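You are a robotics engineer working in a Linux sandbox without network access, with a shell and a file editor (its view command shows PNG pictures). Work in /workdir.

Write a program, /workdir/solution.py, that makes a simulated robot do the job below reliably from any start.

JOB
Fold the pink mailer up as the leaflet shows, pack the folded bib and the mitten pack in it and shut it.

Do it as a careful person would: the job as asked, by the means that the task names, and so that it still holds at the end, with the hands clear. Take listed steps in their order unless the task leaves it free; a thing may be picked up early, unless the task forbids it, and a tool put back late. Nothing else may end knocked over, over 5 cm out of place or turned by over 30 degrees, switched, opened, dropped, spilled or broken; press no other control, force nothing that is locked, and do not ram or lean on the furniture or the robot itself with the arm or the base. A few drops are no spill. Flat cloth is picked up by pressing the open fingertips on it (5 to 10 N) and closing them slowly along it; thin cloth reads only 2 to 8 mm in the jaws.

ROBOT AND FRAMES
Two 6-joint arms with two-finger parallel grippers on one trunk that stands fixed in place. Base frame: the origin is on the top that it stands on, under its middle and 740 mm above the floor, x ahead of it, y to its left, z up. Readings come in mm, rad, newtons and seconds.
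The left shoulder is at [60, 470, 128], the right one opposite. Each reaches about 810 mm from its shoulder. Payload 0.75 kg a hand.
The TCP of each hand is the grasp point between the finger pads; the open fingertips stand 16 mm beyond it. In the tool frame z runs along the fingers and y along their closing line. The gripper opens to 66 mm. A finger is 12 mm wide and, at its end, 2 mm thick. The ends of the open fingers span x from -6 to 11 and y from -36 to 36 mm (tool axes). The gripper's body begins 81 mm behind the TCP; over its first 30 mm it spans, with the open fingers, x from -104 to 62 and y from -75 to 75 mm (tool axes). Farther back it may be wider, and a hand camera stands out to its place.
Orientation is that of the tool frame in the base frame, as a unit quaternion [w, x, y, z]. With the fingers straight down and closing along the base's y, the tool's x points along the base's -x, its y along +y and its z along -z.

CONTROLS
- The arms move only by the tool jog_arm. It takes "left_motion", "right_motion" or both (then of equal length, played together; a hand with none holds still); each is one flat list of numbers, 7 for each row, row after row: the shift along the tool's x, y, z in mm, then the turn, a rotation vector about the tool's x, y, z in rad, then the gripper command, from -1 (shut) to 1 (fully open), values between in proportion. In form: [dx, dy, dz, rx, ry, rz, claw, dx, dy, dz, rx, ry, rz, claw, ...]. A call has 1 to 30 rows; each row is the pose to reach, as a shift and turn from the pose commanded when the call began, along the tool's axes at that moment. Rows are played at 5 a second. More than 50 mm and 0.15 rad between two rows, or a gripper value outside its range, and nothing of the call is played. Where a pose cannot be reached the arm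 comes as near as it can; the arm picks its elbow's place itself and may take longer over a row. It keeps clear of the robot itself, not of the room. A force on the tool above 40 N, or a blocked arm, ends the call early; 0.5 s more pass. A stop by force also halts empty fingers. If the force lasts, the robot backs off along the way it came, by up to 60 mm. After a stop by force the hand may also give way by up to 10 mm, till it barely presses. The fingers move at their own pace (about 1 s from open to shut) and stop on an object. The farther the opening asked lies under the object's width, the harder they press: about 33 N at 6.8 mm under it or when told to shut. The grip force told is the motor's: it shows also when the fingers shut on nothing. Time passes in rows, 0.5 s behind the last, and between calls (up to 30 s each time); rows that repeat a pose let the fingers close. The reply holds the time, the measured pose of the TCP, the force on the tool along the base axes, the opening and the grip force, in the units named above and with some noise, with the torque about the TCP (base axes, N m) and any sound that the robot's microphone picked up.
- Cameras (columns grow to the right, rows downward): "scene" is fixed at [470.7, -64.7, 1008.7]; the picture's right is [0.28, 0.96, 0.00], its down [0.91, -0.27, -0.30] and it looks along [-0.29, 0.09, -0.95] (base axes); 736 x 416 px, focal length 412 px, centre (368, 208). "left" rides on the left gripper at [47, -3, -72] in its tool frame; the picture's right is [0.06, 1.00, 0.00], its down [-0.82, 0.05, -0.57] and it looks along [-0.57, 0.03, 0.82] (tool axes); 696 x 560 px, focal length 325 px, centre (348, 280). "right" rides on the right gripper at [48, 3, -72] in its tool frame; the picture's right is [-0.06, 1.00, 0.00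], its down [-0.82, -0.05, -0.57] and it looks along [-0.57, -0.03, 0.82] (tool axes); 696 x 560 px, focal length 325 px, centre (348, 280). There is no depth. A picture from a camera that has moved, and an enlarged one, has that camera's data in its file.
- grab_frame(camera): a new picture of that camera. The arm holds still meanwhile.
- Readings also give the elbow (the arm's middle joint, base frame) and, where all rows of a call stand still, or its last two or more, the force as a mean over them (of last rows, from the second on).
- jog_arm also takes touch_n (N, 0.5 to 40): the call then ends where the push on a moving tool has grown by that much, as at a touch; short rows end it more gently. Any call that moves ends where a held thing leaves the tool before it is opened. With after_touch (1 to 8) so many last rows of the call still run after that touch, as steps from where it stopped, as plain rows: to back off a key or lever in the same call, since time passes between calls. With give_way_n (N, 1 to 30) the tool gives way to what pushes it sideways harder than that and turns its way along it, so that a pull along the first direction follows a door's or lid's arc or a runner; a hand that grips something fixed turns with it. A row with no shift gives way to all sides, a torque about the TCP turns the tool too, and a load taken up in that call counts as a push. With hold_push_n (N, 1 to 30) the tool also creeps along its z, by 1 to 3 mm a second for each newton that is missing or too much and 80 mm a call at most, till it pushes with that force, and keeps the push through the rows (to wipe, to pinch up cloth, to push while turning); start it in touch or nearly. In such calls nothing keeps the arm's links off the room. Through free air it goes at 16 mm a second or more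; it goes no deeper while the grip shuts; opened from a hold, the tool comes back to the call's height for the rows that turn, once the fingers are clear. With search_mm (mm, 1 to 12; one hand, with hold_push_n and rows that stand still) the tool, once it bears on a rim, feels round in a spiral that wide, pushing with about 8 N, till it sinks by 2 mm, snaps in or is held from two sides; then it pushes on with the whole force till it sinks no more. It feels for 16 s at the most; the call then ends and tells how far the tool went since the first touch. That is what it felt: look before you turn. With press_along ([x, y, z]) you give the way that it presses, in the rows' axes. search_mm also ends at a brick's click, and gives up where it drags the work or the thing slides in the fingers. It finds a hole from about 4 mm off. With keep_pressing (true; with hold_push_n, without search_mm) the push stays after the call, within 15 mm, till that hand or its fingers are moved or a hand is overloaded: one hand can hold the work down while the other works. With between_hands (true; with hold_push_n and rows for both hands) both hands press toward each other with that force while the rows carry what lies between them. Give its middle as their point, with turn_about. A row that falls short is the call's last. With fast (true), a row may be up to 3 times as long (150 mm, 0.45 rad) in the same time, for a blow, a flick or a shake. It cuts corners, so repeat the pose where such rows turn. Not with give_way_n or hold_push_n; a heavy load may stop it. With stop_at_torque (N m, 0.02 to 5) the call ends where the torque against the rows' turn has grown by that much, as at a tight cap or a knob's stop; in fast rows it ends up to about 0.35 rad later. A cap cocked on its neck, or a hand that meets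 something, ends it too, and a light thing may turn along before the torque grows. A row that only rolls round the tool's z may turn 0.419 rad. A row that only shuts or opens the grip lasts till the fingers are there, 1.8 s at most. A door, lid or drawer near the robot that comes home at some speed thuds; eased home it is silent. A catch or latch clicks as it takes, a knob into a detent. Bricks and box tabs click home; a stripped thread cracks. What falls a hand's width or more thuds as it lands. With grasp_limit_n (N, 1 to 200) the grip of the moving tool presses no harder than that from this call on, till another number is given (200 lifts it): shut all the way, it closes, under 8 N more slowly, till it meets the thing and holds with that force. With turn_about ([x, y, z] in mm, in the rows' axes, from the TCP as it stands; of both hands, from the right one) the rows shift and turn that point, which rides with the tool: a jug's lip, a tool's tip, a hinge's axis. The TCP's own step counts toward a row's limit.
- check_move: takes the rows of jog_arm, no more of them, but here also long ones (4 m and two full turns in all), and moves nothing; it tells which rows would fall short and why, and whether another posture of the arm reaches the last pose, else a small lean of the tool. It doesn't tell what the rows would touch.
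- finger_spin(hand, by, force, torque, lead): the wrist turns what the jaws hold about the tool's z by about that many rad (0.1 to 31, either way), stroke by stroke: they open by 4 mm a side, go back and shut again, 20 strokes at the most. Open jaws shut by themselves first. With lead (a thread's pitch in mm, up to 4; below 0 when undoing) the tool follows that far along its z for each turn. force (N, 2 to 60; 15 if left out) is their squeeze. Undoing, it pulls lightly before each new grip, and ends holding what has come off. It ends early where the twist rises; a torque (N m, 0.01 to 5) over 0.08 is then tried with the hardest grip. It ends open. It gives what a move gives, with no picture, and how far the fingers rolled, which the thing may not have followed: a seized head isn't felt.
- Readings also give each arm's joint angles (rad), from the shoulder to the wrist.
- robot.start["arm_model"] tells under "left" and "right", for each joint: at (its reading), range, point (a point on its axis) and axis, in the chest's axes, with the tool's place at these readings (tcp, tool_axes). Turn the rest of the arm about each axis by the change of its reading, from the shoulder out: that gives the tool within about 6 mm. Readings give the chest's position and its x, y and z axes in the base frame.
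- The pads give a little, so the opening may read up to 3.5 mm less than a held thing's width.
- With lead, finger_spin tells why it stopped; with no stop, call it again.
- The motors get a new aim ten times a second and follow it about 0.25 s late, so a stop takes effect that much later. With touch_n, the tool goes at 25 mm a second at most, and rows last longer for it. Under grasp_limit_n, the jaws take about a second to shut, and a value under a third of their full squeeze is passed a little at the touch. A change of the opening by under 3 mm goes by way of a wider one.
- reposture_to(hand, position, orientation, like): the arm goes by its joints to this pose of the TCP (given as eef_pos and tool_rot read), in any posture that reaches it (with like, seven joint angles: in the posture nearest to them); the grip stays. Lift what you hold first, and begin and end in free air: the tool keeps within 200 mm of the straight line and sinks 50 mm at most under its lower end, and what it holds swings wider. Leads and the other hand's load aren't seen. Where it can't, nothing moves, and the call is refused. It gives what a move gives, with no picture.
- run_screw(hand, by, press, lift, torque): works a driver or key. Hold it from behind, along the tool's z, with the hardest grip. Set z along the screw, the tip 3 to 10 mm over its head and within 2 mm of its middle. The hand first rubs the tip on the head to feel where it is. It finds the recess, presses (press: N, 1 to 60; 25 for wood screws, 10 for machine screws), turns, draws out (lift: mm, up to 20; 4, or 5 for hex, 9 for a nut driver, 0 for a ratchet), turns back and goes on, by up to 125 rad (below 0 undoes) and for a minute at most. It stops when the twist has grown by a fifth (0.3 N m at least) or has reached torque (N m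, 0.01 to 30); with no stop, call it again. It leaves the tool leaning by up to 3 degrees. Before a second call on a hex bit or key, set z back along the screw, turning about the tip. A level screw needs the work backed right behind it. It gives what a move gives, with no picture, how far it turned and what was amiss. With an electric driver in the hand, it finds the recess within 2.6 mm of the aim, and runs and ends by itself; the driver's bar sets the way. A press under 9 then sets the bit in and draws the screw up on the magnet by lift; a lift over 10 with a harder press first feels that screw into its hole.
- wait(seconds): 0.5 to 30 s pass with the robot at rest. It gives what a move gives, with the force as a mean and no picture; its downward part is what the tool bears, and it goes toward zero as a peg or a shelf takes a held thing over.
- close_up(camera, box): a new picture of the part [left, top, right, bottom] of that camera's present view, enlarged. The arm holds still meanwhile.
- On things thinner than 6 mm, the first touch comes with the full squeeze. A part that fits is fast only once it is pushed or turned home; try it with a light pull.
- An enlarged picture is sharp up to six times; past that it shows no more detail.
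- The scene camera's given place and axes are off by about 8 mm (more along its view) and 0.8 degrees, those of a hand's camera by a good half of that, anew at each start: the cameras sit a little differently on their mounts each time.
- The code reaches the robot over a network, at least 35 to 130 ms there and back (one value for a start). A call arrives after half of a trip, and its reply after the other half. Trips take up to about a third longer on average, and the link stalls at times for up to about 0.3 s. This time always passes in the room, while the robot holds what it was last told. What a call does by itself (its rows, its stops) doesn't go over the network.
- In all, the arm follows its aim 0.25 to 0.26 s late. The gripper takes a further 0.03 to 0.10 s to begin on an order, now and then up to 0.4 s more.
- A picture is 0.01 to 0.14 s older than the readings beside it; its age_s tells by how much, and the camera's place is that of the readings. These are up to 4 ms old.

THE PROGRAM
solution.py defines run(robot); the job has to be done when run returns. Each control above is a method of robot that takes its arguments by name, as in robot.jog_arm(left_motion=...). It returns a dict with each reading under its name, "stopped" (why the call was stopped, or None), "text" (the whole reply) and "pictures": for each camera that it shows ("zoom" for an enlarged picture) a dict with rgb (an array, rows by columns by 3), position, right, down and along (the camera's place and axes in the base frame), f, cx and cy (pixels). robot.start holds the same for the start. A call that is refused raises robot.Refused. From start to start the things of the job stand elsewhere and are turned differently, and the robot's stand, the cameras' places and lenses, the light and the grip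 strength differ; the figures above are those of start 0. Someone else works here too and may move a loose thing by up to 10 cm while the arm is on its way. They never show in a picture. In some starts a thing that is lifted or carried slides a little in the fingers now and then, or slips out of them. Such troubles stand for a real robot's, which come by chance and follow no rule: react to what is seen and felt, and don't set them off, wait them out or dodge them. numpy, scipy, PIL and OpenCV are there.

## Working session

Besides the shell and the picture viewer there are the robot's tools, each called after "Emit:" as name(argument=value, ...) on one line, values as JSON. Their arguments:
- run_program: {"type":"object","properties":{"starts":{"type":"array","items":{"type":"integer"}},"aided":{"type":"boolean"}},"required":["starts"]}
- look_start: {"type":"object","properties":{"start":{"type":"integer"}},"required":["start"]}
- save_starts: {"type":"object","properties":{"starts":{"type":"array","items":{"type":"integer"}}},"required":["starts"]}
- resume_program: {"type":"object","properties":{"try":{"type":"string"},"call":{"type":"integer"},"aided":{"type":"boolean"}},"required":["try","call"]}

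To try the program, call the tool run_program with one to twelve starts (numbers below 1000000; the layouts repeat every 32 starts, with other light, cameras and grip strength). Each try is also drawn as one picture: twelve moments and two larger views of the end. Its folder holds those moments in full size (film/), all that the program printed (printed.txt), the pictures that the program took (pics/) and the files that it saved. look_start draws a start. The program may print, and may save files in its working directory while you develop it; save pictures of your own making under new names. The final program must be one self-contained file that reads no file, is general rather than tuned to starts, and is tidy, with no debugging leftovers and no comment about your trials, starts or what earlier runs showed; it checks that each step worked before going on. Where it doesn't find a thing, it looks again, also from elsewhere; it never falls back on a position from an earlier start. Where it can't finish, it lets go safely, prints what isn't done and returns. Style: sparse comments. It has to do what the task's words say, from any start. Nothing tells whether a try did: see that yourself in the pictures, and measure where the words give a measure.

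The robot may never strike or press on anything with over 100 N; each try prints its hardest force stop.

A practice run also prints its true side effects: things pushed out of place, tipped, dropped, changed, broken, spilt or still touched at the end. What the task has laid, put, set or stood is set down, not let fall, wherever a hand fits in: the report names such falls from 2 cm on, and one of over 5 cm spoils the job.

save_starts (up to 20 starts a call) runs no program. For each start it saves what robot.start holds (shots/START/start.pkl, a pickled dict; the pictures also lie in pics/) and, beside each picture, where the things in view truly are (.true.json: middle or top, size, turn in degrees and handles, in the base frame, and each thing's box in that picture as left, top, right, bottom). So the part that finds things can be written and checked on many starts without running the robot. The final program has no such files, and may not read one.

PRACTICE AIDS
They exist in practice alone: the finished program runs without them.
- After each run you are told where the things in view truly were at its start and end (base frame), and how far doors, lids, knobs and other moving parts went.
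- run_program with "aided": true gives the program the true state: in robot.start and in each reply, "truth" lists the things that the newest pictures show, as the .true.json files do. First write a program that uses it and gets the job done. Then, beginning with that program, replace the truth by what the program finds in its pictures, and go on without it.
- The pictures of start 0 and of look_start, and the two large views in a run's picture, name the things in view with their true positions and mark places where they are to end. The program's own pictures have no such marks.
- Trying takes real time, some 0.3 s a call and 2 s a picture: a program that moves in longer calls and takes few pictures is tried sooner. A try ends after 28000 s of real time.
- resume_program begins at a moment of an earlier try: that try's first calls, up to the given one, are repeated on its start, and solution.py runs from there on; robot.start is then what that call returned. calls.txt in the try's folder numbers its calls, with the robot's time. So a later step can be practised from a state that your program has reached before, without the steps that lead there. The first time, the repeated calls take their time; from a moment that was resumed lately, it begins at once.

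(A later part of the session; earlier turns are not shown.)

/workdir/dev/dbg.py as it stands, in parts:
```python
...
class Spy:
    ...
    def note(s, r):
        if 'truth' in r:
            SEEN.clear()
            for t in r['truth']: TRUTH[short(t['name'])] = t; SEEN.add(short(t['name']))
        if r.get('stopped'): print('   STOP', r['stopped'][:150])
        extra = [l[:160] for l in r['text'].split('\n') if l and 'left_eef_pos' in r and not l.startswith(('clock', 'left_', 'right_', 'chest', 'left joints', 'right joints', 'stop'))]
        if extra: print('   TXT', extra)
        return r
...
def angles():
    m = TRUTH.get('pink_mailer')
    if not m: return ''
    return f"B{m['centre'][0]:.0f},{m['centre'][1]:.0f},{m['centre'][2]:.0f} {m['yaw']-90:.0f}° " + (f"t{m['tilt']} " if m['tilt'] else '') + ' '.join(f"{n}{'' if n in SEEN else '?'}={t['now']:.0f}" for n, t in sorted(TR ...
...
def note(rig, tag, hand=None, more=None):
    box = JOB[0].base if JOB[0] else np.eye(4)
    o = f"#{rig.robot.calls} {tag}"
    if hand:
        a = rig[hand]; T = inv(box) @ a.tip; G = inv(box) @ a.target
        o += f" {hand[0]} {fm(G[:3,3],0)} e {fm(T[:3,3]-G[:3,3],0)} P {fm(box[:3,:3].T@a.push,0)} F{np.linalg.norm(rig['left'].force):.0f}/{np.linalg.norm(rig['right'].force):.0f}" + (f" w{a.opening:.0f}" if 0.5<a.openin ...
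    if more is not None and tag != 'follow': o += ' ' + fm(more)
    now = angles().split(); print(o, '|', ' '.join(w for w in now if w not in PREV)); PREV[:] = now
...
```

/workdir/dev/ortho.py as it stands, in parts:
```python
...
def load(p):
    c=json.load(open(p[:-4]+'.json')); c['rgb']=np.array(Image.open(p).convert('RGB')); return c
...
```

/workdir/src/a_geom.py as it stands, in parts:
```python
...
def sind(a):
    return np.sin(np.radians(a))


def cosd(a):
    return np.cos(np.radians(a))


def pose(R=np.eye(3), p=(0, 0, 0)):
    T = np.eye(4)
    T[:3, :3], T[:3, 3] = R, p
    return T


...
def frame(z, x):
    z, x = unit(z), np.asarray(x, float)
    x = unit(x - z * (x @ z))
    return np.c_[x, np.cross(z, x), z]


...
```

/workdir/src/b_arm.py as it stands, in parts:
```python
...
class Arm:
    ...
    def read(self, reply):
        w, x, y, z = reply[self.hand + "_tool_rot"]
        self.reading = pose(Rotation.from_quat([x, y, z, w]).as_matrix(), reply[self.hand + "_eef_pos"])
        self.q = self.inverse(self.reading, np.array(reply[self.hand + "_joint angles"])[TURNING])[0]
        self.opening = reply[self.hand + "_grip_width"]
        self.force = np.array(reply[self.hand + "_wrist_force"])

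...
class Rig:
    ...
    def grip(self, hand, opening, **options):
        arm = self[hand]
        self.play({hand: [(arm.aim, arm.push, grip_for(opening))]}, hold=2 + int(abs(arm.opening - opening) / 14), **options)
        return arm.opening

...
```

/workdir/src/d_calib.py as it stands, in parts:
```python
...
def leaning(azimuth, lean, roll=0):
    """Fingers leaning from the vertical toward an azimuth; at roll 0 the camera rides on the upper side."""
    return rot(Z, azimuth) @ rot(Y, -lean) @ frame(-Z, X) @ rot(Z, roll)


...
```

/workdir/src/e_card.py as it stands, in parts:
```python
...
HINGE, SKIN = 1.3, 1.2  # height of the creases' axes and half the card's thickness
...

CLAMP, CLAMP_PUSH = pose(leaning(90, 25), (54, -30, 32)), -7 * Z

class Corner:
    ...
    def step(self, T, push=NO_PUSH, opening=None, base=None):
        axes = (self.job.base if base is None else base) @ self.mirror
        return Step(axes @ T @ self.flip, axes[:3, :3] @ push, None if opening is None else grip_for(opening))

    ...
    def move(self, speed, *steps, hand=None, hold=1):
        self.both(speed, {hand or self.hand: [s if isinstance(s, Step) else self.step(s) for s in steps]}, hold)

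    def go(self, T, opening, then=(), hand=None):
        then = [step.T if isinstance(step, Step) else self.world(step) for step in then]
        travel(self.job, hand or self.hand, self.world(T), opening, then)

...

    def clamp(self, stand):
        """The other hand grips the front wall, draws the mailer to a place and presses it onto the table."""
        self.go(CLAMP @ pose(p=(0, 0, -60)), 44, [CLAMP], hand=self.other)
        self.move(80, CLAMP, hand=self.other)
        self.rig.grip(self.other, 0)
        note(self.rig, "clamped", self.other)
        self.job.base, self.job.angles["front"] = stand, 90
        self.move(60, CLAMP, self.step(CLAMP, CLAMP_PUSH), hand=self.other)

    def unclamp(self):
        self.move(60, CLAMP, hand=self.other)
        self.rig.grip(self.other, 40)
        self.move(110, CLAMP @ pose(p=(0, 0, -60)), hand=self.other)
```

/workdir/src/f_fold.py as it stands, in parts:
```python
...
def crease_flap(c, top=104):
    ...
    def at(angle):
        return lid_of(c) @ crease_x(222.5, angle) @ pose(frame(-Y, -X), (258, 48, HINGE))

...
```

```bash
cd /workdir; cat src/c_vision.py src/d_calib.py; cat dev/dbg.py dev/mk.sh dev/dry.py dev/e30.py dev/e29.py
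```

```text
# ---------------------------------------------------------------- pictures

CARD = 3.0
# Half of the blank's outline; x runs from the lid to the front wall, y across.
OUTLINE = [
    [(106.3, 0), (107.5, 5.4), (112, 9.4), (117.2, 11), (117.2, 85), (115, 86.5), (113.5, 110), (99.2, 135),
     (61.6, 135), (57.7, 131)],
    [(55.5, 138), (55.5, 152)], [(51.2, 153), (48.3, 219.7), (39.2, 219.7)], [(17.4, 219.7), (0, 219.7)],
    [(0, 219.7), (-17.4, 219.7)], [(-39.2, 219.7), (-48.3, 219.7), (-51.2, 153)], [(-55.5, 152), (-55.5, 138)],
    [(-57.7, 131), (-61.6, 135), (-99.3, 135), (-113.6, 110.5), (-115.2, 86.5)],
    [(-121.6, 86), (-125, 95), (-131, 104), (-140.4, 113.8), (-151, 122.6), (-164.8, 131.5), (-197, 131.7),
     (-216.3, 78.5)],
    [(-223.3, 73), (-257, 72.8), (-266, 71), (-274, 66), (-278, 59.5), (-279.7, 52), (-279.7, 0)]]
SLOTS = [[(x + 11.3 * s, 82.2 - 2.3 * s), (x - 11.3 * s, 82.2 - 2.3 * s)] for x in (-28.4, 28.4) for s in (1, -1)]
FINGER_CORNERS = vec((7.7, -33.6, 17.5), (-2.6, -33.6, 17.3), (7.7, 33.6, 17.5), (-2.6, 33.6, 17.3))


def edge_samples(lines, step=4.0):
    """Points along both halves of the given lines, with their outward normals."""
    points, normals = [], []
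    for line in lines:
        for a, b in zip(vec(*line), vec(*line[1:])):
            length = np.linalg.norm(b - a)
            count = int(length / step) if length > 5 else 0
            for side in (1, -1):
                for k in range(count):
                    x, y = a + (b - a) * (k + 0.5) / count
                    points.append((x, y * side, CARD))
                    normals.append(((b - a)[1] / length, -(b - a)[0] / length * side, 0))
    return vec(*points), vec(*normals)


BLANK_EDGES = edge_samples(OUTLINE + SLOTS)


def camera_pose(picture):
    return pose(orthonormal(np.c_[picture["right"], picture["down"], picture["along"]]), picture["position"])


def pixels(picture, P):
    """Pixels of points given in the camera's axes."""
    return P[..., :2] / np.maximum(P[..., 2:], 1) * picture["f"] + (picture["cx"], picture["cy"])


def on_plane(picture, camera, uv, height):
    uv = np.asarray(uv, float)
    rays = np.c_[(uv - (picture["cx"], picture["cy"])) / picture["f"], np.ones(len(uv))] @ camera[:3, :3].T
    return camera[:3, 3] + rays * ((height - camera[2, 3]) / np.minimum(rays[:, 2], -0.05))[:, None]


def sample(image, uv):
    return cv2.remap(image, (uv[..., 0] - 0.5).astype("f4"), (uv[..., 1] - 0.5).astype("f4"), cv2.INTER_LINEAR,
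                     borderMode=cv2.BORDER_REPLICATE)


def magenta(rgb):
    r, g, b = np.moveaxis(rgb.astype("f4"), 2, 0)
    return r + b - 2 * g


def pink_mask(rgb):
    smooth = cv2.GaussianBlur(rgb, (0, 0), 1.0)
    share = magenta(smooth) / (smooth.sum(2) + 40.0)
    return share > max(0.06, 0.5 * np.percentile(share, 99.5))


def find_blank(picture, camera):
    """Rough pose of the flat blank, by trying all turns of its shape on the pink area."""
    scale, half = 4.0, 200
    grid = (np.dstack(np.meshgrid(*[np.arange(-half, half)] * 2, indexing="ij")) * scale)
    ground = np.dstack([grid, np.full(grid.shape[:2], CARD)])
    uv = pixels(picture, apply(inv(camera), ground))
    pink = sample(pink_mask(picture["rgb"]).astype("f4"), uv)
    bright = sample(picture["rgb"].max(2).astype("f4"), uv)
    seen = (uv > 0).all(2) & (uv < picture["rgb"].shape[1::-1]).all(2) & (bright > 0.4 * np.median(bright[pink > 0.5]))
    score = ((2 * pink - 1) * seen).astype("f4")
    half_outline = vec(*[p for line in OUTLINE for p in line])
    shape = np.r_[half_outline, half_outline[::-1] * (1, -1)]
    best = (-np.inf,)
    for yaw in range(-180, 180, 3):
        template = np.zeros((151, 151), "f4")
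        corners = shape @ rot(Z, yaw)[:2, :2].T / scale + 75
        cv2.fillPoly(template, [np.round(corners[:, ::-1]).astype("i4")], 1.0)
        _, value, _, (j, i) = cv2.minMaxLoc(cv2.matchTemplate(score, template, cv2.TM_CCORR))
        best = max(best, (value / template.sum(), (i + 75 - half) * scale, (j + 75 - half) * scale, yaw))
    return flat(*best[1:]), best[0]


def fit_blank(picture, guess, reaches=(40, 30, 22, 15, 10, 7, 5, 4, 3, 3), edges=BLANK_EDGES):
    """Pose of the flat blank in the camera's axes, the middle of what was seen, and the share of edges found."""
    colour, bright = magenta(picture["rgb"]), picture["rgb"].max(2).astype("f4")
    level, dark, T = np.percentile(colour, 97), 0.33 * np.percentile(bright, 90), guess
    for reach in reaches:
        P, N = apply(T, edges[0]), edges[1] @ T[:3, :3].T
        uv = pixels(picture, P)
        inside = (P[:, 2] > 30) & (uv > 4).all(1) & (uv < vec(*colour.shape[::-1]) - 4).all(1)
        if inside.sum() < 30:
            return guess, guess[:3, 3], 0.0
        P, N, uv = P[inside], N[inside], uv[inside]
        n = (pixels(picture, P + 0.1 * np.cross(T[:3, 2], N)) - uv)[:, ::-1] * (1, -1)
        n *= (np.sign(((pixels(picture, P + 0.1 * N) - uv) * n).sum(1)) / np.linalg.norm(n, axis=1))[:, None]
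        steps = np.arange(-reach - 1, reach + 1.01, 0.5)
        profile = sample(cv2.GaussianBlur(colour, (0, 0), max(0.8, reach / 12)), uv[:, None] + steps[:, None] * n[:, None])
        fall, steps = profile[:, :-2] - profile[:, 2:], steps[1:-1]
        k = np.clip((fall * np.exp(-0.5 * (steps / reach) ** 2)).argmax(1), 1, len(steps) - 2)
        a, b, c = (fall[np.arange(len(k)), k + d] for d in (-1, 0, 1))
        shift = steps[k] + 0.25 * np.clip((a - c) / np.minimum(a - 2 * b + c, -1e-6), -2, 2)
        beyond = sample(bright, (uv + (shift + 9)[:, None] * n)[:, None])[:, 0]
        good = (b > 0.1 * level / max(1, reach / 10)) & (beyond > dark)
        if good.sum() < 30:
            return guess, guess[:3, 3], 0.0
        P, n, shift = P[good], n[good], shift[good]
        pull = np.c_[n, -(n * P[:, :2]).sum(1) / P[:, 2]] * picture["f"] / P[:, 2:]
        middle, x = P.mean(0), np.zeros(6)
        J = np.c_[pull, np.cross(P - middle, pull)]
        for _ in range(6):
            rest = shift - J @ x
            spread = max(0.35, 1.5 * np.median(abs(rest)))
            w = 1 / (1 + (rest / spread / 1.5) ** 2) ** 2 / spread ** 2
            x = np.linalg.solve(J.T @ (J * w[:, None]) + np.diag([0.01] * 3 + [300] * 3), J.T @ (w * shift))
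        T = pose(expm(x[3:]), middle + x[:3]) @ pose(p=-middle) @ T
    return T, middle, (abs(shift - J @ x) < 1).sum() / inside.sum()


def find_finger_corners(pictures):
    """The two inner corners of each open fingertip, in pixels."""
    stack = np.sort([cv2.GaussianBlur(p["rgb"][..., 0].astype("f4"), (0, 0), 0.7) for p in pictures], axis=0)
    light = stack[-max(1, len(pictures) // 3):].mean(0)
    width = light.shape[1]
    dark = light < 0.5 * (np.median(light[150:280, 300:400]) + np.percentile(light[280:420], 10))
    labels = cv2.connectedComponents(cv2.morphologyEx(dark.astype("u1"), cv2.MORPH_OPEN, np.ones((3, 3))))[1]

    def edge(a, b, outward):
        shares, steps = np.linspace(0, 1, 14), np.arange(-7, 7.01, 0.25)
        for _ in range(2):
            n = unit(b - a)[::-1] * (1, -1)
            n *= np.sign(n @ outward)
            rise = np.diff(sample(light, (a + shares[:, None] * (b - a))[:, None] + steps[:, None] * n), axis=1)
            rise = np.maximum(rise - 0.5 * rise.max(1, keepdims=True), 1e-9)
            slope, level = np.polyfit(shares, rise @ (steps[1:] - 0.125) / rise.sum(1), 1)
            a, b = a + level * n, b + (level + slope) * n
        return np.cross([*a, 1], [*b, 1])

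    corners = []
    for side, columns in ((-1, slice(120, width // 2)), (1, slice(width // 2, width - 120))):
        part = np.zeros_like(labels)
        part[130:340, columns] = labels[130:340, columns]
        points = np.argwhere(part == np.bincount(part[part > 0]).argmax())[:, ::-1] + 0.5
        a = points[(points @ (0.6 * side, 0.8)).argmin()]
        near = points[np.linalg.norm(points - a, axis=1) < 60]
        b = near[(near @ (0.99 * side, 0.13)).argmin()]
        end = edge(a + 0.2 * (b - a), a + 0.8 * (b - a), (-side, 0))
        for flank in (edge(a + (12 * side, 2), a + (45 * side, 11), (0, -1)),
                      edge(b + (3 * side, 7), b + (18 * side, 42), (-side, 0))):
            crossing = np.cross(end, flank)
            corners.append(crossing[:2] / crossing[2])
    return vec(*corners)


# ---------------------------------------------------------------- calibration

DOWN = frame(-Z, -X)
CAMERA = vec(47, 0, -72) - TIP
ERROR_SPREAD = vec(4, 4, 5, 0.8, 0.8, 2, 1.5, 1.5, 4, 2, 3, 6, 6, 6, 0.5, 0.5, 0.5)


def leaning(azimuth, lean, roll=0):
    """Fingers leaning from the vertical toward an azimuth; at roll 0 the camera rides on the upper side."""
    return rot(Z, azimuth) @ rot(Y, -lean) @ frame(-Z, X) @ rot(Z, roll)


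def parked(arm):
    return arm.solve(pose(DOWN, (290, 400 * arm.side, 230)), arm.zero)[0]


def viewpoints(arm, blank, count):
    """Reachable views of the blank whose joint angles differ as much as they can."""
    rng, found = np.random.default_rng(0), []
    for _ in range(600):
        R = leaning(arm.side * rng.uniform(-165, -15), rng.uniform(0, 55), rng.uniform(-180, 180))
        sight = R @ unit((-0.45, 0, 0.9))
        spot = apply(blank, (rng.uniform(-20, 30), arm.side * rng.uniform(-10, 70), 0))
        tip = spot - sight * rng.uniform(190, 290) - R @ CAMERA
        if sight[2] > -0.65 or tip[2] < 70 or min(np.hypot(*(tip - k * R[:, 2])[:2]) for k in (0, 110, 220)) < 170:
            continue
        q, miss = arm.solve(pose(R, tip), parked(arm))
        if miss < 1 and abs(q[3]) < 1.2 and 0.45 < q[2] and 0.45 < q[4] < 2.1 and abs(q[5]) < 2.8:
            found.append(q)
        if len(found) == 50:
            break
    if len(found) < count:
        raise Failed("the mailer lies out of the hands' sight")
    found, weight = vec(*found), vec(3, 2, 1.5, 2, 2, 0.6)
    chosen = [found[np.linalg.norm((found - found.mean(0)) * weight, axis=1).argmin()]]
    while len(chosen) < count:
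        gaps = np.linalg.norm((found[:, None] - chosen) * weight, axis=2).min(1)
        chosen.append(found[gaps.argmax()])
    return sorted(chosen, key=lambda q: q[5])


def solve_errors(rig, views, corners, blank):
    """Errors of both arms and the blank's pose, from views of the blank and of the fingertips."""
    def residuals(x):
        out = [x[:34] / np.tile(ERROR_SPREAD, 2) * 0.35]
        sheet = blank @ flat(*x[34:])
        for i, hand in enumerate(HANDS):
            arm = rig[hand]
            arm.set_errors(x[17 * i:17 * i + 17])
            for view in views[hand]:
                camera = arm.correction(view["q"]) @ camera_pose(view["picture"]) @ arm.mount
                error = inv(view["blank"] @ inv(sheet) @ camera)
                out += [apply(error, view["middle"]) - view["middle"], np.degrees(logm(error[:3, :3])) * 4]
            if hand in corners:
                seat, picture, seen = corners[hand]
                out.append(1.5 * (pixels(picture, apply(inv(seat @ arm.mount), FINGER_CORNERS)) - seen).ravel())
        return np.concatenate(out)

    fit = least_squares(residuals, np.r_[rig["left"].errors, rig["right"].errors, 0, 0, 0], max_nfev=8)
    return blank @ flat(*fit.x[34:]), np.sqrt(np.mean(residuals(fit.x)[34:] ** 2))


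def calibrate(rig, blank, count=8):
    views, corners = {hand: [] for hand in HANDS}, {}
    for hand in HANDS:
        arm, offset = rig[hand], np.eye(4)
        for q in viewpoints(arm, blank, count):
            rig.swing({hand: q})
            picture = rig.picture(hand)
            camera = arm.correction(arm.q) @ camera_pose(picture) @ arm.mount
            rough, _ = find_blank(picture, camera)
            fits = [fit_blank(picture, inv(camera) @ guess) for guess in (offset @ blank, rough)]
            seen, middle, share = max(fits, key=lambda fit: fit[2])
            if share > 0.5:
                views[hand].append(dict(q=arm.q, picture=picture, blank=seen, middle=middle,
                                        seat=inv(arm.reading) @ camera_pose(picture)))
                offset = camera @ seen @ inv(blank)
        rig.swing({hand: parked(arm)})
        seats = np.mean([view["seat"] for view in views[hand]], axis=0)
        corners[hand] = (pose(orthonormal(seats[:3, :3]), seats[:3, 3]), picture,
                         find_finger_corners([view["picture"] for view in views[hand]]))
    blank, rest = solve_errors(rig, views, corners, blank)
    print("calibrated", [len(v) for v in views.values()], round(rest, 2))
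    return blank


# ---- development helpers
import pickle, os, collections
np.set_printoptions(precision=1, suppress=True, linewidth=200)
TRUTH = {}
SEEN = set()
def short(n): return n.replace('pink mailer ', '').replace('right ', 'R').replace('left ', 'L').replace(' wall', '').replace('wall ', '').replace(' ', '_')
class Spy:
    def __init__(s, robot): s._r = robot; s.start = robot.start; s.Refused = robot.Refused; s.calls = 0; s.note(robot.start)
    def note(s, r):
        if 'truth' in r:
            SEEN.clear()
            for t in r['truth']: TRUTH[short(t['name'])] = t; SEEN.add(short(t['name']))
        if r.get('stopped'): print('   STOP', r['stopped'][:150])
        extra = [l[:160] for l in r['text'].split('\n') if l and 'left_eef_pos' in r and not l.startswith(('clock', 'left_', 'right_', 'chest', 'left joints', 'right joints', 'stop'))]
        if extra: print('   TXT', extra)
        return r
    def __getattr__(s, n):
        def f(**k): s.calls += 1; return s.note(getattr(s._r, n)(**k))
        return f
def true_box():
    m = TRUTH['pink_mailer']; return flat(*m['centre'][:2], m['yaw'] - 90)
def angles():
    m = TRUTH.get('pink_mailer')
    if not m: return ''
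    return f"B{m['centre'][0]:.0f},{m['centre'][1]:.0f},{m['centre'][2]:.0f} {m['yaw']-90:.0f}° " + (f"t{m['tilt']} " if m['tilt'] else '') + ' '.join(f"{n}{'' if n in SEEN else '?'}={t['now']:.0f}" for n, t in sorted(TRUTH.items()) if abs(t.get('now', 0)) > 0.4)
def fm(v,n=1): return ','.join(f'{x:.{n}f}' for x in np.round(v,n)+0)
def show(rig, tag, box, *hands):
    o = f"#{rig.robot.calls} {tag}"
    for h in hands:
        a = rig[h]; T = inv(box) @ a.tip; G = inv(box) @ a.target
        o += f" |{h[0]} {fm(G[:3,3],0)} e {fm(T[:3,3]-G[:3,3])} F {fm(box[:3,:3].T@a.force,0)}" + (f" w{a.opening:.1f}" if 0.5<a.opening<65 else '')
    print(o, '|', angles())
def save(rig, name, **more):
    pickle.dump(dict(more, arms=rig.arms if False else {h: {k: v for k, v in vars(a).items()} for h, a in rig.arms.items()}), open(name + '.pkl', 'wb'))
    print('saved', name, 'at call', rig.robot.calls)
def restore(robot, blob):
    d = pickle.loads(blob); rig = Rig.__new__(Rig); rig.robot = robot; rig.reply = robot.start; rig.arms = {}; rig.clicks = 0
    for h, v in d['arms'].items():
        a = Arm.__new__(Arm); vars(a).update(v); rig.arms[h] = a
        q = a.q; a.read(robot.start)
        off = apart(a.tip_at(q), a.tip)[0]; print('  restore', h, round(off,1))
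        if off > 6:
            a.grip = -1 if a.opening < 8 else grip_for(a.opening); a.rebase()
    return rig, d
import atexit
LOG = []
_play = Rig.play
def _logged(s, tracks, *a, **k):
    r = _play(s, tracks, *a, **k)
    LOG.append(dict(call=s.robot.calls, moved=list(tracks), reply={k: v for k, v in s.reply.items() if k not in ('pictures', 'text')},
                    **{h: dict(q=x.q, aim=x.aim, command=x.command, heading=x.heading.copy(), n=len(tracks.get(h, [])), last=[t[0] for t in tracks.get(h, [])[-3:]]) for h, x in s.arms.items()}))
    return r
Rig.play = _logged
def dump_log(): pickle.dump(LOG, open('log.pkl', 'wb'))
JOB = [None]
def note(rig, tag, hand=None, more=None):
    box = JOB[0].base if JOB[0] else np.eye(4)
    o = f"#{rig.robot.calls} {tag}"
    if hand:
        a = rig[hand]; T = inv(box) @ a.tip; G = inv(box) @ a.target
        o += f" {hand[0]} {fm(G[:3,3],0)} e {fm(T[:3,3]-G[:3,3],0)} P {fm(box[:3,:3].T@a.push,0)} F{np.linalg.norm(rig['left'].force):.0f}/{np.linalg.norm(rig['right'].force):.0f}" + (f" w{a.opening:.0f}" if 0.5<a.opening<65 else '')
    if more is not None and tag != 'follow': o += ' ' + fm(more)
    now = angles().split(); print(o, '|', ' '.join(w for w in now if w not in PREV)); PREV[:] = now
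PREV = []
class Job:
    def __init__(s, robot, rig, base): s.robot, s.rig, s.base = robot, rig, base; s.angles = collections.defaultdict(float); JOB[0] = s
def resume(robot):
    robot = Spy(robot); rig, d = restore(robot, BLOB); job = Job(robot, rig, d['blank']); job.bias = d.get('bias'); job.angles.update(d.get('angles', {})); return job
def relook(job):
    if 'centre' not in TRUTH.get('pink_mailer', {}): return
    if job.bias is None: job.bias = job.base @ inv(true_box())
    e = inv(job.bias @ true_box()) @ job.base; print('  relook off', fm(e[:2,3]), round(yaw_of(e),1))
    job.base = job.bias @ true_box()
    for k, v in true_angles().items(): job.angles[k] = v
def tname(k): return {'flap': 'tuck_flap'}.get(k, k.replace('left ', 'R').replace('right ', 'L').replace('wing', 'lid_wing').replace(' ', '_'))
def true_angles(): return {k: TRUTH[tname(k)]['now'] for k in panels(collections.defaultdict(float)) if tname(k) in TRUTH and k != 'base'}
def keep(job, name): save(job.rig, name, blank=job.base, bias=job.bias, angles=dict(job.angles))
ASSUME = {}
TOUCH = set()
#!/bin/bash
# mk.sh experiment.py [state.pkl]
cd /workdir
cat src/[a-y]_*.py dev/dbg.py > solution.py
if [ -n "$2" ]; then python3 -c "import sys;print('BLOB =',repr(open('$2','rb').read()))" >> solution.py; fi
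cat $1 >> solution.py
python3 -m py_compile solution.py
# kinematic dry run of solution.py (needs a BLOB state)
import os,runpy,sys,io,contextlib,numpy as np,pickle,traceback
G=runpy.run_path('/workdir/solution.py'); g=G['run'].__globals__
class Refused(Exception): pass
class Fake:
    Refused=Refused
    def __init__(s):
        d=pickle.loads(G['BLOB']); s.cmd={h:v['command'].copy() for h,v in d['arms'].items()}; s.t=0
        s.arms={}
        for h,v in d['arms'].items():
            a=G['Arm'].__new__(G['Arm']); vars(a).update(v); s.arms[h]=a
        s.q={h:a.q for h,a in s.arms.items()}; s.g={h:a.grip for h,a in s.arms.items()}; s.start=s.reply(); s.n=0
    def reply(s):
        r={'stopped':None,'text':'','clock':s.t,'pictures':{k:None for k in('left','right','scene','zoom')}}
        for h,a in s.arms.items():
            s.q[h]=a.inverse(s.cmd[h],s.q[h])[0]; T=a.nominal(s.q[h]+a.lag[:,0]*a.gravity(s.q[h])); x,y,z,w=G['Rotation'].from_matrix(T[:3,:3]).as_quat()
            r.update({h+'_eef_pos':T[:3,3],h+'_tool_rot':[w,x,y,z],h+'_joint angles':np.insert(s.q[h],2,0),h+'_grip_width':33*(1+s.g[h]),h+'_wrist_force':[0,0,0]})
        return r
    def jog_arm(s,**k):
        s.n+=1
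        for h in s.cmd:
            mm=k.get(h+"_motion")
            if mm is None: continue
            m=np.array(mm).reshape(-1,7); prev=np.eye(4); f=3 if k.get('fast') else 1
            for r in m:
                T=G['pose'](G['expm'](r[3:6]),r[:3]); dd,aa=G['apart'](prev,T); prev=T
                if dd>50*f or aa>.15*f: raise Refused(f'row too long {dd} {aa}')
                s.q[h]=s.arms[h].inverse(s.cmd[h]@T,s.q[h])[0]
            s.cmd[h]=s.cmd[h]@T; s.g[h]=m[-1,6]
        s.t+=len(m)*.2+.6
        return s.reply()
    def reposture_to(s,hand,position,orientation,like=None):
        w,x,y,z=orientation; s.cmd[hand]=G['pose'](G['Rotation'].from_quat([x,y,z,w]).as_matrix(),position); s.t+=1; s.q[hand]=np.delete(like,2) if like else s.q[hand]; return s.reply()
    def wait(s,seconds): s.t+=seconds; return s.reply()
    def grab_frame(s,camera): return s.reply()
    def close_up(s,**k): return s.reply()
import collections; g['TRUTH'].update({k:{'now':20.0} for k in 'front back lid tuck_flap Rfront_ear Lfront_ear Rback_ear Lback_ear Router Rtop Rinner Louter Ltop Linner Rlid_wing Llid_wing'.split()})
GEO=dict(g); exec(open('/workdir/dev/geo.py').read(),GEO); WARN=[]
_p=g['Rig'].play
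def audit(s,tracks,*a,**k):
    import inspect; swing=inspect.stack()[1].function=='swing'; worst={}; n=max(map(len,tracks.values()))
    box=g['JOB'][0].base if g['JOB'][0] else np.eye(4); A={g['tname'](k):v for k,v in g['JOB'][0].angles.items()} if g['JOB'][0] else {}
    for i in sorted(set(list(range(0,n,2))+[n-1])):
        P={h:(s[h].tip_at(tracks[h][min(i,len(tracks[h])-1)][0]),33*(1+tracks[h][min(i,len(tracks[h])-1)][2])) if h in tracks else (s[h].target,33*(1+s[h].grip)) for h in s.arms}
        for h in tracks:
            o=[x for x in P if x!=h][0]; c=GEO['clear'](*P[h],A,box,GEO['cloud'](*P[o]),skip=())
            for kk,v in c.items():
                if (swing or kk[1][0]!='f' or kk[0] in('pole','hand','lid','Rlid_wing','Llid_wing','tuck_flap')) and not (not swing and kk[0] in g['TOUCH']): worst[kk]=min(v,worst.get(kk,99))
    b=GEO['brief'](worst,int(os.environ.get('LIM',4)))
    j5=[np.degrees(t[0][3:5]) for h in tracks for t in tracks[h]]
    if not swing and min(abs(j[1]) for j in j5)<18: b+=f' j5={min(abs(j[1]) for j in j5):.0f}'
    Q=np.degrees([t[0] for h in tracks for t in tracks[h]]); m=np.minimum(Q-np.degrees(s['left'].limits[:,0]),np.degrees(s['left'].limits[:,1])-Q).min(0)
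    if m.min()<6: b+=f' limit j{m.argmin()+1} {m.min():.0f}'
    if b: WARN.append(f"#{s.robot.calls+1} {'swing' if swing else 'move'} {list(tracks)} {b}")
    return _p(s,tracks,*a,**k)
g['Rig'].play=audit
f=Fake(); o=io.StringIO(); import os; os.chdir('/tmp')
try:
    with contextlib.redirect_stdout(o): G['run'](f)
    print('dry ok',f.n,'moves',round(f.t),'s')
except Exception: print(o.getvalue()[-400:]); print(traceback.format_exc()[-700:])
if len(sys.argv)>1: print(o.getvalue())
print('\n'.join(WARN))
def stand(hand): return flat(float(os.environ.get('BX',240)),-float(os.environ.get('BY',20))*SIDE[hand],-float(os.environ.get('BYAW',6))*SIDE[hand])
def run(robot):
    job=resume(robot); rig=job.rig; rig.picture('scene'); relook(job)
    for hand in HANDS:
        c=Corner(job,hand,1); b=Corner(job,hand,-1)
        c.clamp(stand(hand)); note(rig,'stand',c.other); relook(job)
        if hand=='left': crease_flap(b); note(rig,'done'); relook(job)
        fold_wing(b); note(rig,'done'); relook(job)
        c.unclamp(); park(job,'left','right'); note(rig,'free'); relook(job)
    rig.picture('scene'); keep(job,'a8')
def run(robot):
    job=resume(robot); rig=job.rig; rig.picture('scene'); relook(job)
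    for hand in HANDS:
        c=Corner(job,hand,1); print(seat_side(c)); park(job,hand); note(rig,'free'); relook(job)
    keep(job,'a7')
    rig.picture('scene')
    for hand in HANDS:
        c=Corner(job,hand,1)
        for i,(T) in enumerate([pose(leaning(-90,35,180),(0,90,150)), pose(leaning(-120,25,90),(70,70,170))]):
            c.go(T,66); rig.picture(hand)
        park(job,hand)
```

```bash
cd /workdir; cat dev/geo.py | head -70; sed -i 's/pose(frame(-Y, -X), (258, 48, HINGE))/pose(frame(-Y, X), (256, 48, HINGE))/' src/f_fold.py; dev/mk.sh dev/e30.py runs/046_start4/a7.pkl; LIM=5 python3 dev/dry.py | cut -c1-220
```

```text
# offline geometry: hand point cloud, card panels, pole
from scipy.spatial import cKDTree
def _loft(a,b,step=7):
    # a,b = (x0,x1,y0,y1,z)
    P=[]; n=int(abs(a[4]-b[4])/step)+2
    for k,t in enumerate(np.linspace(0,1,n)):
        x0,x1,y0,y1,z=np.array(a)*(1-t)+np.array(b)*t
        xs=np.linspace(x0,x1,int((x1-x0)/step)+2); ys=np.linspace(y0,y1,int(abs(y1-y0)/step)+2)
        P+=[(x,y,z) for i,x in enumerate(xs) for j,y in enumerate(ys) if k in(0,n-1) or i in(0,len(xs)-1) or j in(0,len(ys)-1)]
    return np.array(P)
_F=np.r_[_loft((-3,8,0,2,17),(-32,28,5,30,-53),5),_loft((-32,28,5,30,-60),(-30,30,0,36,-81),9)]
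_BODY={'rail':_loft((-28,28,-75,75,-81),(-28,28,-75,75,-111),10),'cam':_loft((30,62,-22,22,-65),(30,62,-22,22,-111),10),
       'bracket':_loft((-104,-28,-30,30,-100),(-104,-28,-30,30,-142),12),'wrist':_loft((-38,38,-38,38,-111),(-38,38,-38,38,-215),14)}
def hand_parts(T,w):
    T=T@pose(p=-TIP); d={k:apply(T,v) for k,v in _BODY.items()}
    for n,s in(('f+',1),('f-',-1)):
        P=(_F+(0,w/2,0))*(1,s,1); d[n+'tip']=apply(T,P[P[:,2]>5]); d[n]=apply(T,P[P[:,2]<=5])
    return d
def _hinge(p,axis,a): return pose(p=p)@pose(rot(axis,a))@pose(p=-np.array(p,float))
def panels(A):
    g=lambda k:A.get(k,0); h=1.3; out={'base':(np.eye(4),[(-54,-88),(54,-88),(54,88),(-54,88)])}
    fw=_hinge((54,0,h),-Y,g('front')); bw=_hinge((-54,0,h),Y,g('back')); lid=bw@_hinge((-116.7,0,h),Y,g('lid'))
    out['front']=(fw,[(54,-85),(117.2,-85),(117.2,85),(54,85)]); out['back']=(bw,[(-54,-85),(-116.7,-85),(-116.7,85),(-54,85)])
    out['lid']=(lid,[(-116.7,-77),(-222.5,-77),(-222.5,77),(-116.7,77)])
    out['tuck_flap']=(lid@_hinge((-222.5,0,h),Y,g('tuck_flap')),[(-222.5,-73),(-262,-72),(-276,-63),(-279.7,-52),(-279.7,52),(-276,63),(-262,72),(-222.5,73)])
    for n,s in(('R',1),('L',-1)):
        m=lambda P,sx=1:[(x*sx,y*s) for x,y in P]; ear=[(57.7,85),(115,85),(113.5,110),(99.2,135),(61.6,135),(57.7,131)]
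        out[n+'front_ear']=(fw@_hinge((0,84.9*s,h),X*s,g(n+'front_ear')),m(ear)); out[n+'back_ear']=(bw@_hinge((0,84.9*s,h),X*s,g(n+'back_ear')),m(ear,-1))
        out[n+'lid_wing']=(lid@_hinge((0,77.2*s,h),X*s,g(n+'lid_wing')),m([(-120,77.2),(-121.6,86),(-125,95),(-131,104),(-140.4,113.8),(-151,122.6),(-164.8,131.5),(-197,131.7),(-216.5,77.2)]))
        o=_hinge((0,88.3*s,h),X*s,g(n+'outer')); t=o@_hinge((0,151.25*s,h),X*s,g(n+'top')); i=t@_hinge((0,158.1*s,h),X*s,g(n+'inner'))
        out[n+'outer']=(o,m([(-55.5,88.3),(55.5,88.3),(55.5,151.2),(-55.5,151.2)])); out[n+'top']=(t,m([(-51,151.2),(51,151.2),(51,158.1),(-51,158.1)]))
        out[n+'inner']=(i,m([(-51,158.1),(51,158.1),(48.3,219.7),(39,223),(-39,223),(-48.3,219.7)]))
    return out
def _sd(P,T,poly):
    # signed clearance of a solid's points from a convex panel; negative = the solid crosses it
    Q=apply(inv(T),P); V=np.array(poly,float); E=np.roll(V,-1,0)-V; N=E[:,::-1]*(1,-1); N/=np.linalg.norm(N,axis=1)[:,None]
    if ((V.mean(0)-V)*N).sum()>0: N=-N
    e=((Q[:,None,:2]-V)*N).sum(2).max(1); z=Q[:,2]-1.3; ins=e<0
    if ins.any() and z[ins].min()<1.3 and z[ins].max()>-1.3:
        near=ins&(abs(z)<5)
        if near.any(): return -min(1.3-z[ins].min(),z[ins].max()+1.3,-e[near].min())
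    return np.hypot(np.maximum(e,0),np.maximum(abs(z)-1.3,0)).min()
def clear(T,w,A,box=np.eye(4),other=None,skip=()):
    parts=hand_parts(T,w); out={}; pn=panels(A)
    for k,P in parts.items():
        Pb=apply(inv(box),P)
        for n,(M,poly) in pn.items():
            if n not in skip: out[n,k]=_sd(Pb,M,poly)
        out['table',k]=P[:,2].min(); r=np.hypot(P[:,0],P[:,1])
        out['pole',k]=min((r-22).min(),np.maximum(r-50,P[:,2]-105).min())
        if other is not None: out['hand',k]=other.query(P)[0].min()-3
    return out
def cloud(T,w): return cKDTree(np.concatenate(list(hand_parts(T,w).values())))
def brief(c,lim=6):
    best={}
    for (n,k),v in c.items():
        kk=(n,'tip' if 'tip' in k else '')
        if v<lim and v<best.get(kk,(99,))[0]: best[kk]=(v,k)
    return ' '.join(f'{n}/{k}:{v:.0f}' for (n,_),(v,k) in sorted(best.items(),key=lambda t:t[1][0]))
def draw(items,name='/tmp/a.png',sc=1.15):
    # items: list of (angles, [(T,w),...]) in box frame; three views each
    rows=[]
    for A,hands in items:
        views=[]
        for u,v,o in((X,Z,(190,270)),(Y,Z,(200,270)),(Y,-X,(200,140))):
            im=np.full((int(290*sc),int(400*sc),3),255,'u1'); px=lambda P:np.round(np.c_[o[0]+P@u,o[1]-P@v]*sc).astype('i4')
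            for (T,w),c in zip(hands,((200,120,0),(0,150,0))):
                for P in hand_parts(T,w).values(): cv2.polylines(im,[cv2.convexHull(px(P))],True,c,1,cv2.LINE_AA)
            for n,(M,poly) in panels(A).items(): cv2.polylines(im,[px(apply(M,[(x,y,1.3) for x,y in poly]))],True,(120,60,220),1,cv2.LINE_AA)
            views.append(im)
dry ok 54 moves 119 s
#9 move ['left'] tuck_flap/f-tip:-1 tuck_flap/f-:-0
#10 move ['left'] Rlid_wing/f-:-10 tuck_flap/f+:-8 tuck_flap/f+tip:-3
#12 move ['left'] Rlid_wing/f-:-10
#13 move ['left'] tuck_flap/f+:-1
#16 move ['left'] Rlid_wing/f+tip:-0 Rlid_wing/f+:0
#17 move ['left'] Rlid_wing/f+tip:-3 Rlid_wing/f+:-0
#25 move ['left'] lid/f-tip:-1 lid/f-:0 Rlid_wing/f-:1
#28 move ['left'] lid/f-tip:-1 Rlid_wing/f-tip:-1 lid/f-:-0 Rlid_wing/f-:-0
#29 move ['left'] Rlid_wing/f-tip:-1 Rlid_wing/f-:0
#37 move ['left'] Rlid_wing/rail:-9
#38 move ['left'] Rlid_wing/rail:-9
#39 move ['left'] Rlid_wing/rail:-9
#42 move ['right'] Llid_wing/f-tip:-0 Llid_wing/f-:0
#43 move ['right'] Llid_wing/f-tip:-3 Llid_wing/f-:-0
#51 move ['right'] lid/f+tip:-1 lid/f+:0 Llid_wing/f+:1
#54 move ['right'] lid/f+tip:-1 Llid_wing/f+tip:-1 lid/f+:-0 Llid_wing/f+:-0
#55 move ['right'] Llid_wing/f+tip:-1 Llid_wing/f+:0
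#56 move ['left'] Rlid_wing/rail:-9
#57 move ['left'] Rlid_wing/rail:-9
#58 move ['left'] Rlid_wing/rail:-6
```

```bash
cd /workdir; python3 - <<'E'
import re
s=open('src/f_fold.py').read()
s=s.replace("pose(frame(-Y, X), (256, 48, HINGE))","pose(frame((-sind(15), -cosd(15), 0), -X), (254, 50, HINGE))")
open('src/f_fold.py','w').write(s)
s=open('src/e_card.py').read()
s=s.replace('''    def clamp(self, stand):
        """The other hand grips the front wall, draws the mailer to a place and presses it onto the table."""
        self.go(CLAMP @ pose(p=(0, 0, -60)), 44, [CLAMP], hand=self.other)
        self.move(80, CLAMP, hand=self.other)
        self.rig.grip(self.other, 0)
        note(self.rig, "clamped", self.other)
        self.job.base, self.job.angles["front"] = stand, 90
        self.move(60, CLAMP, self.step(CLAMP, CLAMP_PUSH), hand=self.other)

    def unclamp(self):
        self.move(60, CLAMP, hand=self.other)
        self.rig.grip(self.other, 40)
        self.move(110, CLAMP @ pose(p=(0, 0, -60)), hand=self.other)
''','''    def clamp(self, stand, seat=CLAMP):
        """The other hand grips the front wall, draws the mailer to a place and presses it onto the table."""
        self.seat = seat
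        self.go(seat @ pose(p=(0, 0, -60)), 44, [seat], hand=self.other)
        self.move(80, seat, hand=self.other)
        self.rig.grip(self.other, 0)
        note(self.rig, "clamped", self.other)
        self.job.base, self.job.angles["front"] = stand, 90
        self.move(60, seat, self.step(seat, CLAMP_PUSH), hand=self.other)

    def unclamp(self):
        self.move(60, self.seat, hand=self.other)
        self.rig.grip(self.other, 40)
        self.move(110, self.seat @ pose(p=(0, 0, -60)), hand=self.other)
''')
s=s.replace("CLAMP, CLAMP_PUSH = pose(leaning(90, 25), (54, -30, 32)), -7 * Z","CLAMP, MID_CLAMP = pose(leaning(90, 25), (54, -30, 32)), pose(leaning(90, 20), (54, 0, 36))\nCLAMP_PUSH = -7 * Z")
open('src/e_card.py','w').write(s)
E
sed -i 's/c.clamp(stand(hand));/c.clamp(stand(hand),MID_CLAMP);/' dev/e30.py
dev/mk.sh dev/e30.py runs/046_start4/a7.pkl; LIM=7 python3 dev/dry.py | cut -c1-220
```

```text
dry ok 55 moves 119 s
#9 move ['left'] tuck_flap/f+tip:-1 tuck_flap/f+:-0
#10 move ['left'] tuck_flap/f-:-6 tuck_flap/f-tip:-3
#13 move ['left'] tuck_flap/f-:7
#17 move ['left'] Rlid_wing/f+tip:-0 Rlid_wing/f+:0
#18 move ['left'] Rlid_wing/f+tip:-3 Rlid_wing/f+:-0
#26 move ['left'] lid/f-tip:-1 lid/f-:0 Rlid_wing/f-:1
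#29 move ['left'] lid/f-tip:-1 Rlid_wing/f-tip:-1 lid/f-:-0 Rlid_wing/f-:-0
#30 move ['left'] Rlid_wing/f-tip:-1 Rlid_wing/f-:0
#33 move ['right'] tuck_flap/rail:6
#37 swing ['left'] tuck_flap/rail:6
#38 move ['left'] Rlid_wing/rail:2 tuck_flap/rail:6
#39 move ['left'] Rlid_wing/rail:2
#40 move ['left'] Rlid_wing/rail:2
#43 move ['right'] Llid_wing/f-tip:-0 Llid_wing/f-:0
#44 move ['right'] Llid_wing/f-tip:-3 Llid_wing/f-:-0
#52 move ['right'] lid/f+tip:-1 lid/f+:0 Llid_wing/f+:1
#55 move ['right'] lid/f+tip:-1 Llid_wing/f+tip:-1 lid/f+:-0 Llid_wing/f+:-0
#56 move ['right'] Llid_wing/f+tip:-1 Llid_wing/f+:0
#57 move ['left'] Rlid_wing/rail:2
#58 move ['left'] Rlid_wing/rail:2
#59 move ['left'] Rlid_wing/rail:0 tuck_flap/rail:6
```

```bash
cd /workdir; sed -i 's/pose(leaning(90, 20), (54, 0, 36))/pose(leaning(90, 20), (54, 12, 34))/' src/e_card.py
dev/mk.sh dev/e30.py runs/046_start4/a7.pkl; LIM=9 python3 dev/dry.py | cut -c1-220 | grep -vE "tip:|^$"; python3 -c "
import pickle;d=pickle.load(open('runs/046_start4/a7.pkl','rb'));print(d['angles'])"
```

```text
dry ok 55 moves 119 s
#33 move ['right'] tuck_flap/rail:6
#37 swing ['left'] tuck_flap/rail:6
#38 move ['left'] tuck_flap/rail:6
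#59 move ['left'] tuck_flap/rail:6
{'left front ear': 89.5, 'left back ear': 89.6, 'left outer': 89.6, 'left top': 87.2, 'left inner': 92.2, 'right front ear': 89.5, 'right back ear': 89.5, 'right outer': 89.6, 'right top': 89.4, 'right inner': 90.0, 'back': 84.0, 'lid': -0.3, 'flap': -0.0, 'front': 91.2, 'left wing': 1.1, 'right wing': 1.0}
```

```bash
cd /workdir; sed -i 's/seat @ pose(p=(0, 0, -60))/seat @ pose(p=(0, 0, -50))/' src/e_card.py
dev/mk.sh dev/e30.py runs/046_start4/a7.pkl; LIM=9 python3 dev/dry.py | cut -c1-220 | grep -vE "tip:|^$"
```

```text
dry ok 55 moves 119 s
#33 move ['right'] tuck_flap/rail:7
#37 swing ['left'] tuck_flap/rail:7
#38 move ['left'] tuck_flap/rail:9
#59 move ['left'] tuck_flap/rail:7
```

Emit:
resume_program(try="046_start4", call=280, aided=true)

```text
start 4: the program ran to its end; ended at 901 s after 63 calls; force stops 0; side effects: none; picture: runs/047_start4/film.png
truly, at the start (base frame, mm): pink mailer middle [192.0, -13.0, 2.0], turned 92.0 degrees; folded bib middle [209.0, -343.0, 9.0], turned 83.0 degrees; pink mailer inside top [188.0, -13.0, 3.0], turned 92.0 degrees; mitten pack middle [263.0, 398.0, 9.0], turned 37.0 degrees; pink mailer left front ear middle [280.0, -119.0, 2.0], turned to -0.0 degrees (shut 90.0, open 0.0); pink mailer front wall middle [277.0, -10.0, 2.0], turned to 0.0 degrees (shut 90.0, open 0.0); pink mailer left outer wall middle [197.0, -133.0, 2.0], turned to -0.0 degrees (shut 90.0, open 0.0); pink mailer left wall top middle [198.0, -168.0, 2.0], turned to 0.0 degrees (shut 90.0, open 0.0); pink mailer left inner wall middle [199.0, -202.0, 2.0], turned to 0.0 degrees (shut 90.0, open 0.0); pink mailer right front ear middle [272.0, 99.0, 2.0], turned to -0.0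 degrees (shut 90.0, open 0.0); pink mailer right wall top middle [186.0, 141.0, 2.0], turned to 0.0 degrees (shut 90.0, open 0.0); pink mailer right outer wall middle [188.0, 107.0, 2.0], turned to -0.0 degrees (shut 90.0, open 0.0); pink mailer right inner wall middle [185.0, 176.0, 2.0], turned to 0.0 degrees (shut 90.0, open 0.0); pink mailer left back ear middle [112.0, -125.0, 2.0], turned to 0.0 degrees (shut 90.0, open 0.0); pink mailer back wall middle [107.0, -17.0, 2.0], turned to -0.0 degrees (shut 90.0, open 0.0); pink mailer right back ear middle [104.0, 92.0, 2.0], turned to 0.0 degrees (shut 90.0, open 0.0)
truly, at the end (base frame, mm): pink mailer middle [244.0, 27.0, 2.0], turned 96.0 degrees; folded bib middle [209.0, -343.0, 9.0], turned 83.0 degrees; pink mailer inside top [240.0, 27.0, 3.0], turned 96.0 degrees; mitten pack middle [263.0, 398.0, 9.0], turned 37.0 degrees; pink mailer right lid wing middle [193.0, 100.0, 119.0], turned to 88.4 degrees (shut 90.0, open 0.0); pink mailer right wall top middle [235.0, 112.0, 65.0], turned to 87.0 degrees (shut 90.0, open 0.0); pink mailer left lid wing middle [209.0, -55.0, 119.0], turned to 86.6 degrees (shut 90.0, open 0.0); pink mailer left wall top middle [253.0, -57.0, 65.0], turned to 89.2 degrees (shut 90.0, open 0.0); pink mailer tuck flap middle [194.0, 22.0, 186.0], turned to 55.8 degrees (shut 90.0, open 0.0); pink mailer left inner wall middle [253.0, -53.0, 34.0], turned to 90.1 degrees (shut 90.0, open 0.0); pink mailer lid middle [178.0, 21.0, 116.0], turned to 0.1 degrees (shut 90.0, open 0.0); pink mailer front wall middle [298.0, 33.0, 33.0], turned to 90.4 degrees (shut 90.0, open 0.0); pink mailer back wall middle [187.0, 21.0, 33.0], turned to 83.9 degrees (shut 90.0, open 0.0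)
truly, parts that move: pink mailer left front ear turns from 90 (shut) to 0 (open) degrees: -0 at the start, -0 to -0 on the way, -0 at the end; pink mailer front wall turns from 90 (shut) to 0 (open) degrees: 0 at the start, 0 to 91.2 on the way, 90.4 at the end; pink mailer left outer wall turns from 90 (shut) to 0 (open) degrees: -0 at the start, -0 to -0 on the way, -0 at the end; pink mailer left wall top turns from 90 (shut) to 0 (open) degrees: 0 at the start, 0 to 90.3 on the way, 89.2 at the end; pink mailer left inner wall turns from 90 (shut) to 0 (open) degrees: 0 at the start, 0 to 99.7 on the way, 90.1 at the end; pink mailer right front ear turns from 90 (shut) to 0 (open) degrees: -0 at the start, -0 to -0 on the way, -0 at the end; pink mailer right wall top turns from 90 (shut) to 0 (open) degrees: 0 at the start, 0 to 88.1 on the way, 87 at the end; pink mailer right outer wall turns from 90 (shut) to 0 (open) degrees: -0 at the start, -0 to -0 on the way, -0 at the end
 -0.0
#4 clamped r 54,12,34 e 1,1,1 P 0,0,0 F1/5 w2 | B217,-2,2 6° Linner=90 Llid_wing=1 Ltop=89 Rlid_wing=1 Rtop=87 back=84 front=91
#5 stand r 54,12,34 e 0,-1,1 P 0,0,-7 F1/8 w2 | B242,-22,2 -6° t1
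  relook off 0.7,1.9 -0.2
#6 flip l -70,99,214 e 1,0,0 P 0,0,0 F2/7 -0.3,-0.1,-0.3,0.9,1.4,-0.2 | 
#9 pinched l -76,50,200 e 1,0,0 P 0,0,0 F3/6 w2 | B242,-23,2 lid=-2
#11 turned l -41,50,165 e 2,0,0 P 0,0,0 F3/5 w2 | -7° lid=1 tuck_flap=102
#14 done | B241,-23,2 t1 lid=-1 tuck_flap=56
  relook off 0.9,1.1 1.0
#18 sweep l -89,121,112 e 1,0,0 P 1,0,0 F5/3 | B242,-25,3 Rlid_wing=10 lid=4
#19 sweep l -70,119,114 e 2,2,-1 P 2,0,0 F5/1 | B243,-25,4 t2 Rlid_wing=14 back=90 lid=5
#20 sweep l -58,110,116 e 3,1,-1 P 2,-2,0 F6/3 | B244,-26,4 Rlid_wing=32 lid=4
#21 sweep l -54,96,116 e 0,0,0 P 1,-2,0 F7/3 | Rlid_wing=46 lid=6
#22 sweep l -56,80,116 e 2,1,1 P 0,-2,0 F7/3 | B244,-27,2 t1 Rlid_wing=78
#23 sweep l -61,66,115 e 1,0,1 P -1,-2,0 F6/3 | Rlid_wing=109 lid=-3
#24 sweep l -67,56,115 e -1,0,1 P -1,-2,0 F4/3 | -6° Rlid_wing=134 back=89 lid=-4
#27 squeezed l -62,56,115 e 4,1,0 P 0,0,0 F3/3 w12 | Rlid_wing=151 back=84
#30 done | B244,-28,2 Rlid_wing=88
  relook off -3.5,4.7 -1.0
#34 flip l 9,431,228 e 1,0,0 P 0,0,0 F3/3 w42 0.3,0.2,0.3,-0.6,-1.4,-0.5 | 
#36 free | 
  relook off 0.0,0.0 0.0
#39 clamped l 54,-12,34 e 1,-1,0 P 0,0,0 F7/3 w2 | 
#40 stand l 54,-12,34 e -1,2,0 P 0,0,-7 F4/3 w2 | B241,22,2 6°
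  relook off 1.8,-2.4 -0.2
#41 flip r -118,-155,117 e 0,1,0 P 0,0,0 F2/3 -0.2,0.2,-0.4,0.9,0.7,-0.1 | B241,23,2 t1
#44 sweep r -89,-121,112 e 1,-1,1 P 1,0,0 F2/5 | B241,24,3 7° t2 Llid_wing=8 lid=3
#45 sweep r -69,-119,114 e 2,-1,0 P 2,0,0 F2/6 | B243,25,4 8° Llid_wing=14 back=89 lid=4
#46 sweep r -57,-110,116 e 3,-1,0 P 2,2,0 F2/6 | B244,25,4 7° Llid_wing=32
#47 sweep r -53,-96,116 e -1,1,0 P 1,2,0 F2/6 | Llid_wing=40 back=91 lid=6
#48 sweep r -55,-80,116 e 1,-1,0 P 0,2,0 F5/7 | B244,27,3 6° t1 Llid_wing=73 lid=2
#49 sweep r -60,-66,115 e -1,0,0 P -1,2,0 F6/8 | B245,27,2 Llid_wing=111 front=90 lid=-2
#50 sweep r -66,-56,115 e -2,-1,0 P -1,2,0 F5/5 | Llid_wing=135 lid=-6
#53 squeezed r -62,-56,115 e 4,-1,1 P 0,0,0 F5/5 w12 | Llid_wing=148 back=84 lid=-1
#56 done | Llid_wing=87
  relook off -4.5,-4.6 -0.0
#59 TIGHT l 54,5,81 e 0,-1,2 P 0,0,0 F3/4 w40 7.7,5.7,57.1,16.6,95.9,12.9,48.6,147.1,15.8,-22.2,108.7,1.8,92.2,15.5 | B244,27,2
#61 flip r 5,-430,228 e 0,0,0 P 0,0,0 F4/4 w42 0.3,0.2,0.3,-0.7,-1.1,0.0 | 
#62 free | 
  relook off 1.0,-0.1 -0.0
saved a8 at call 63
```

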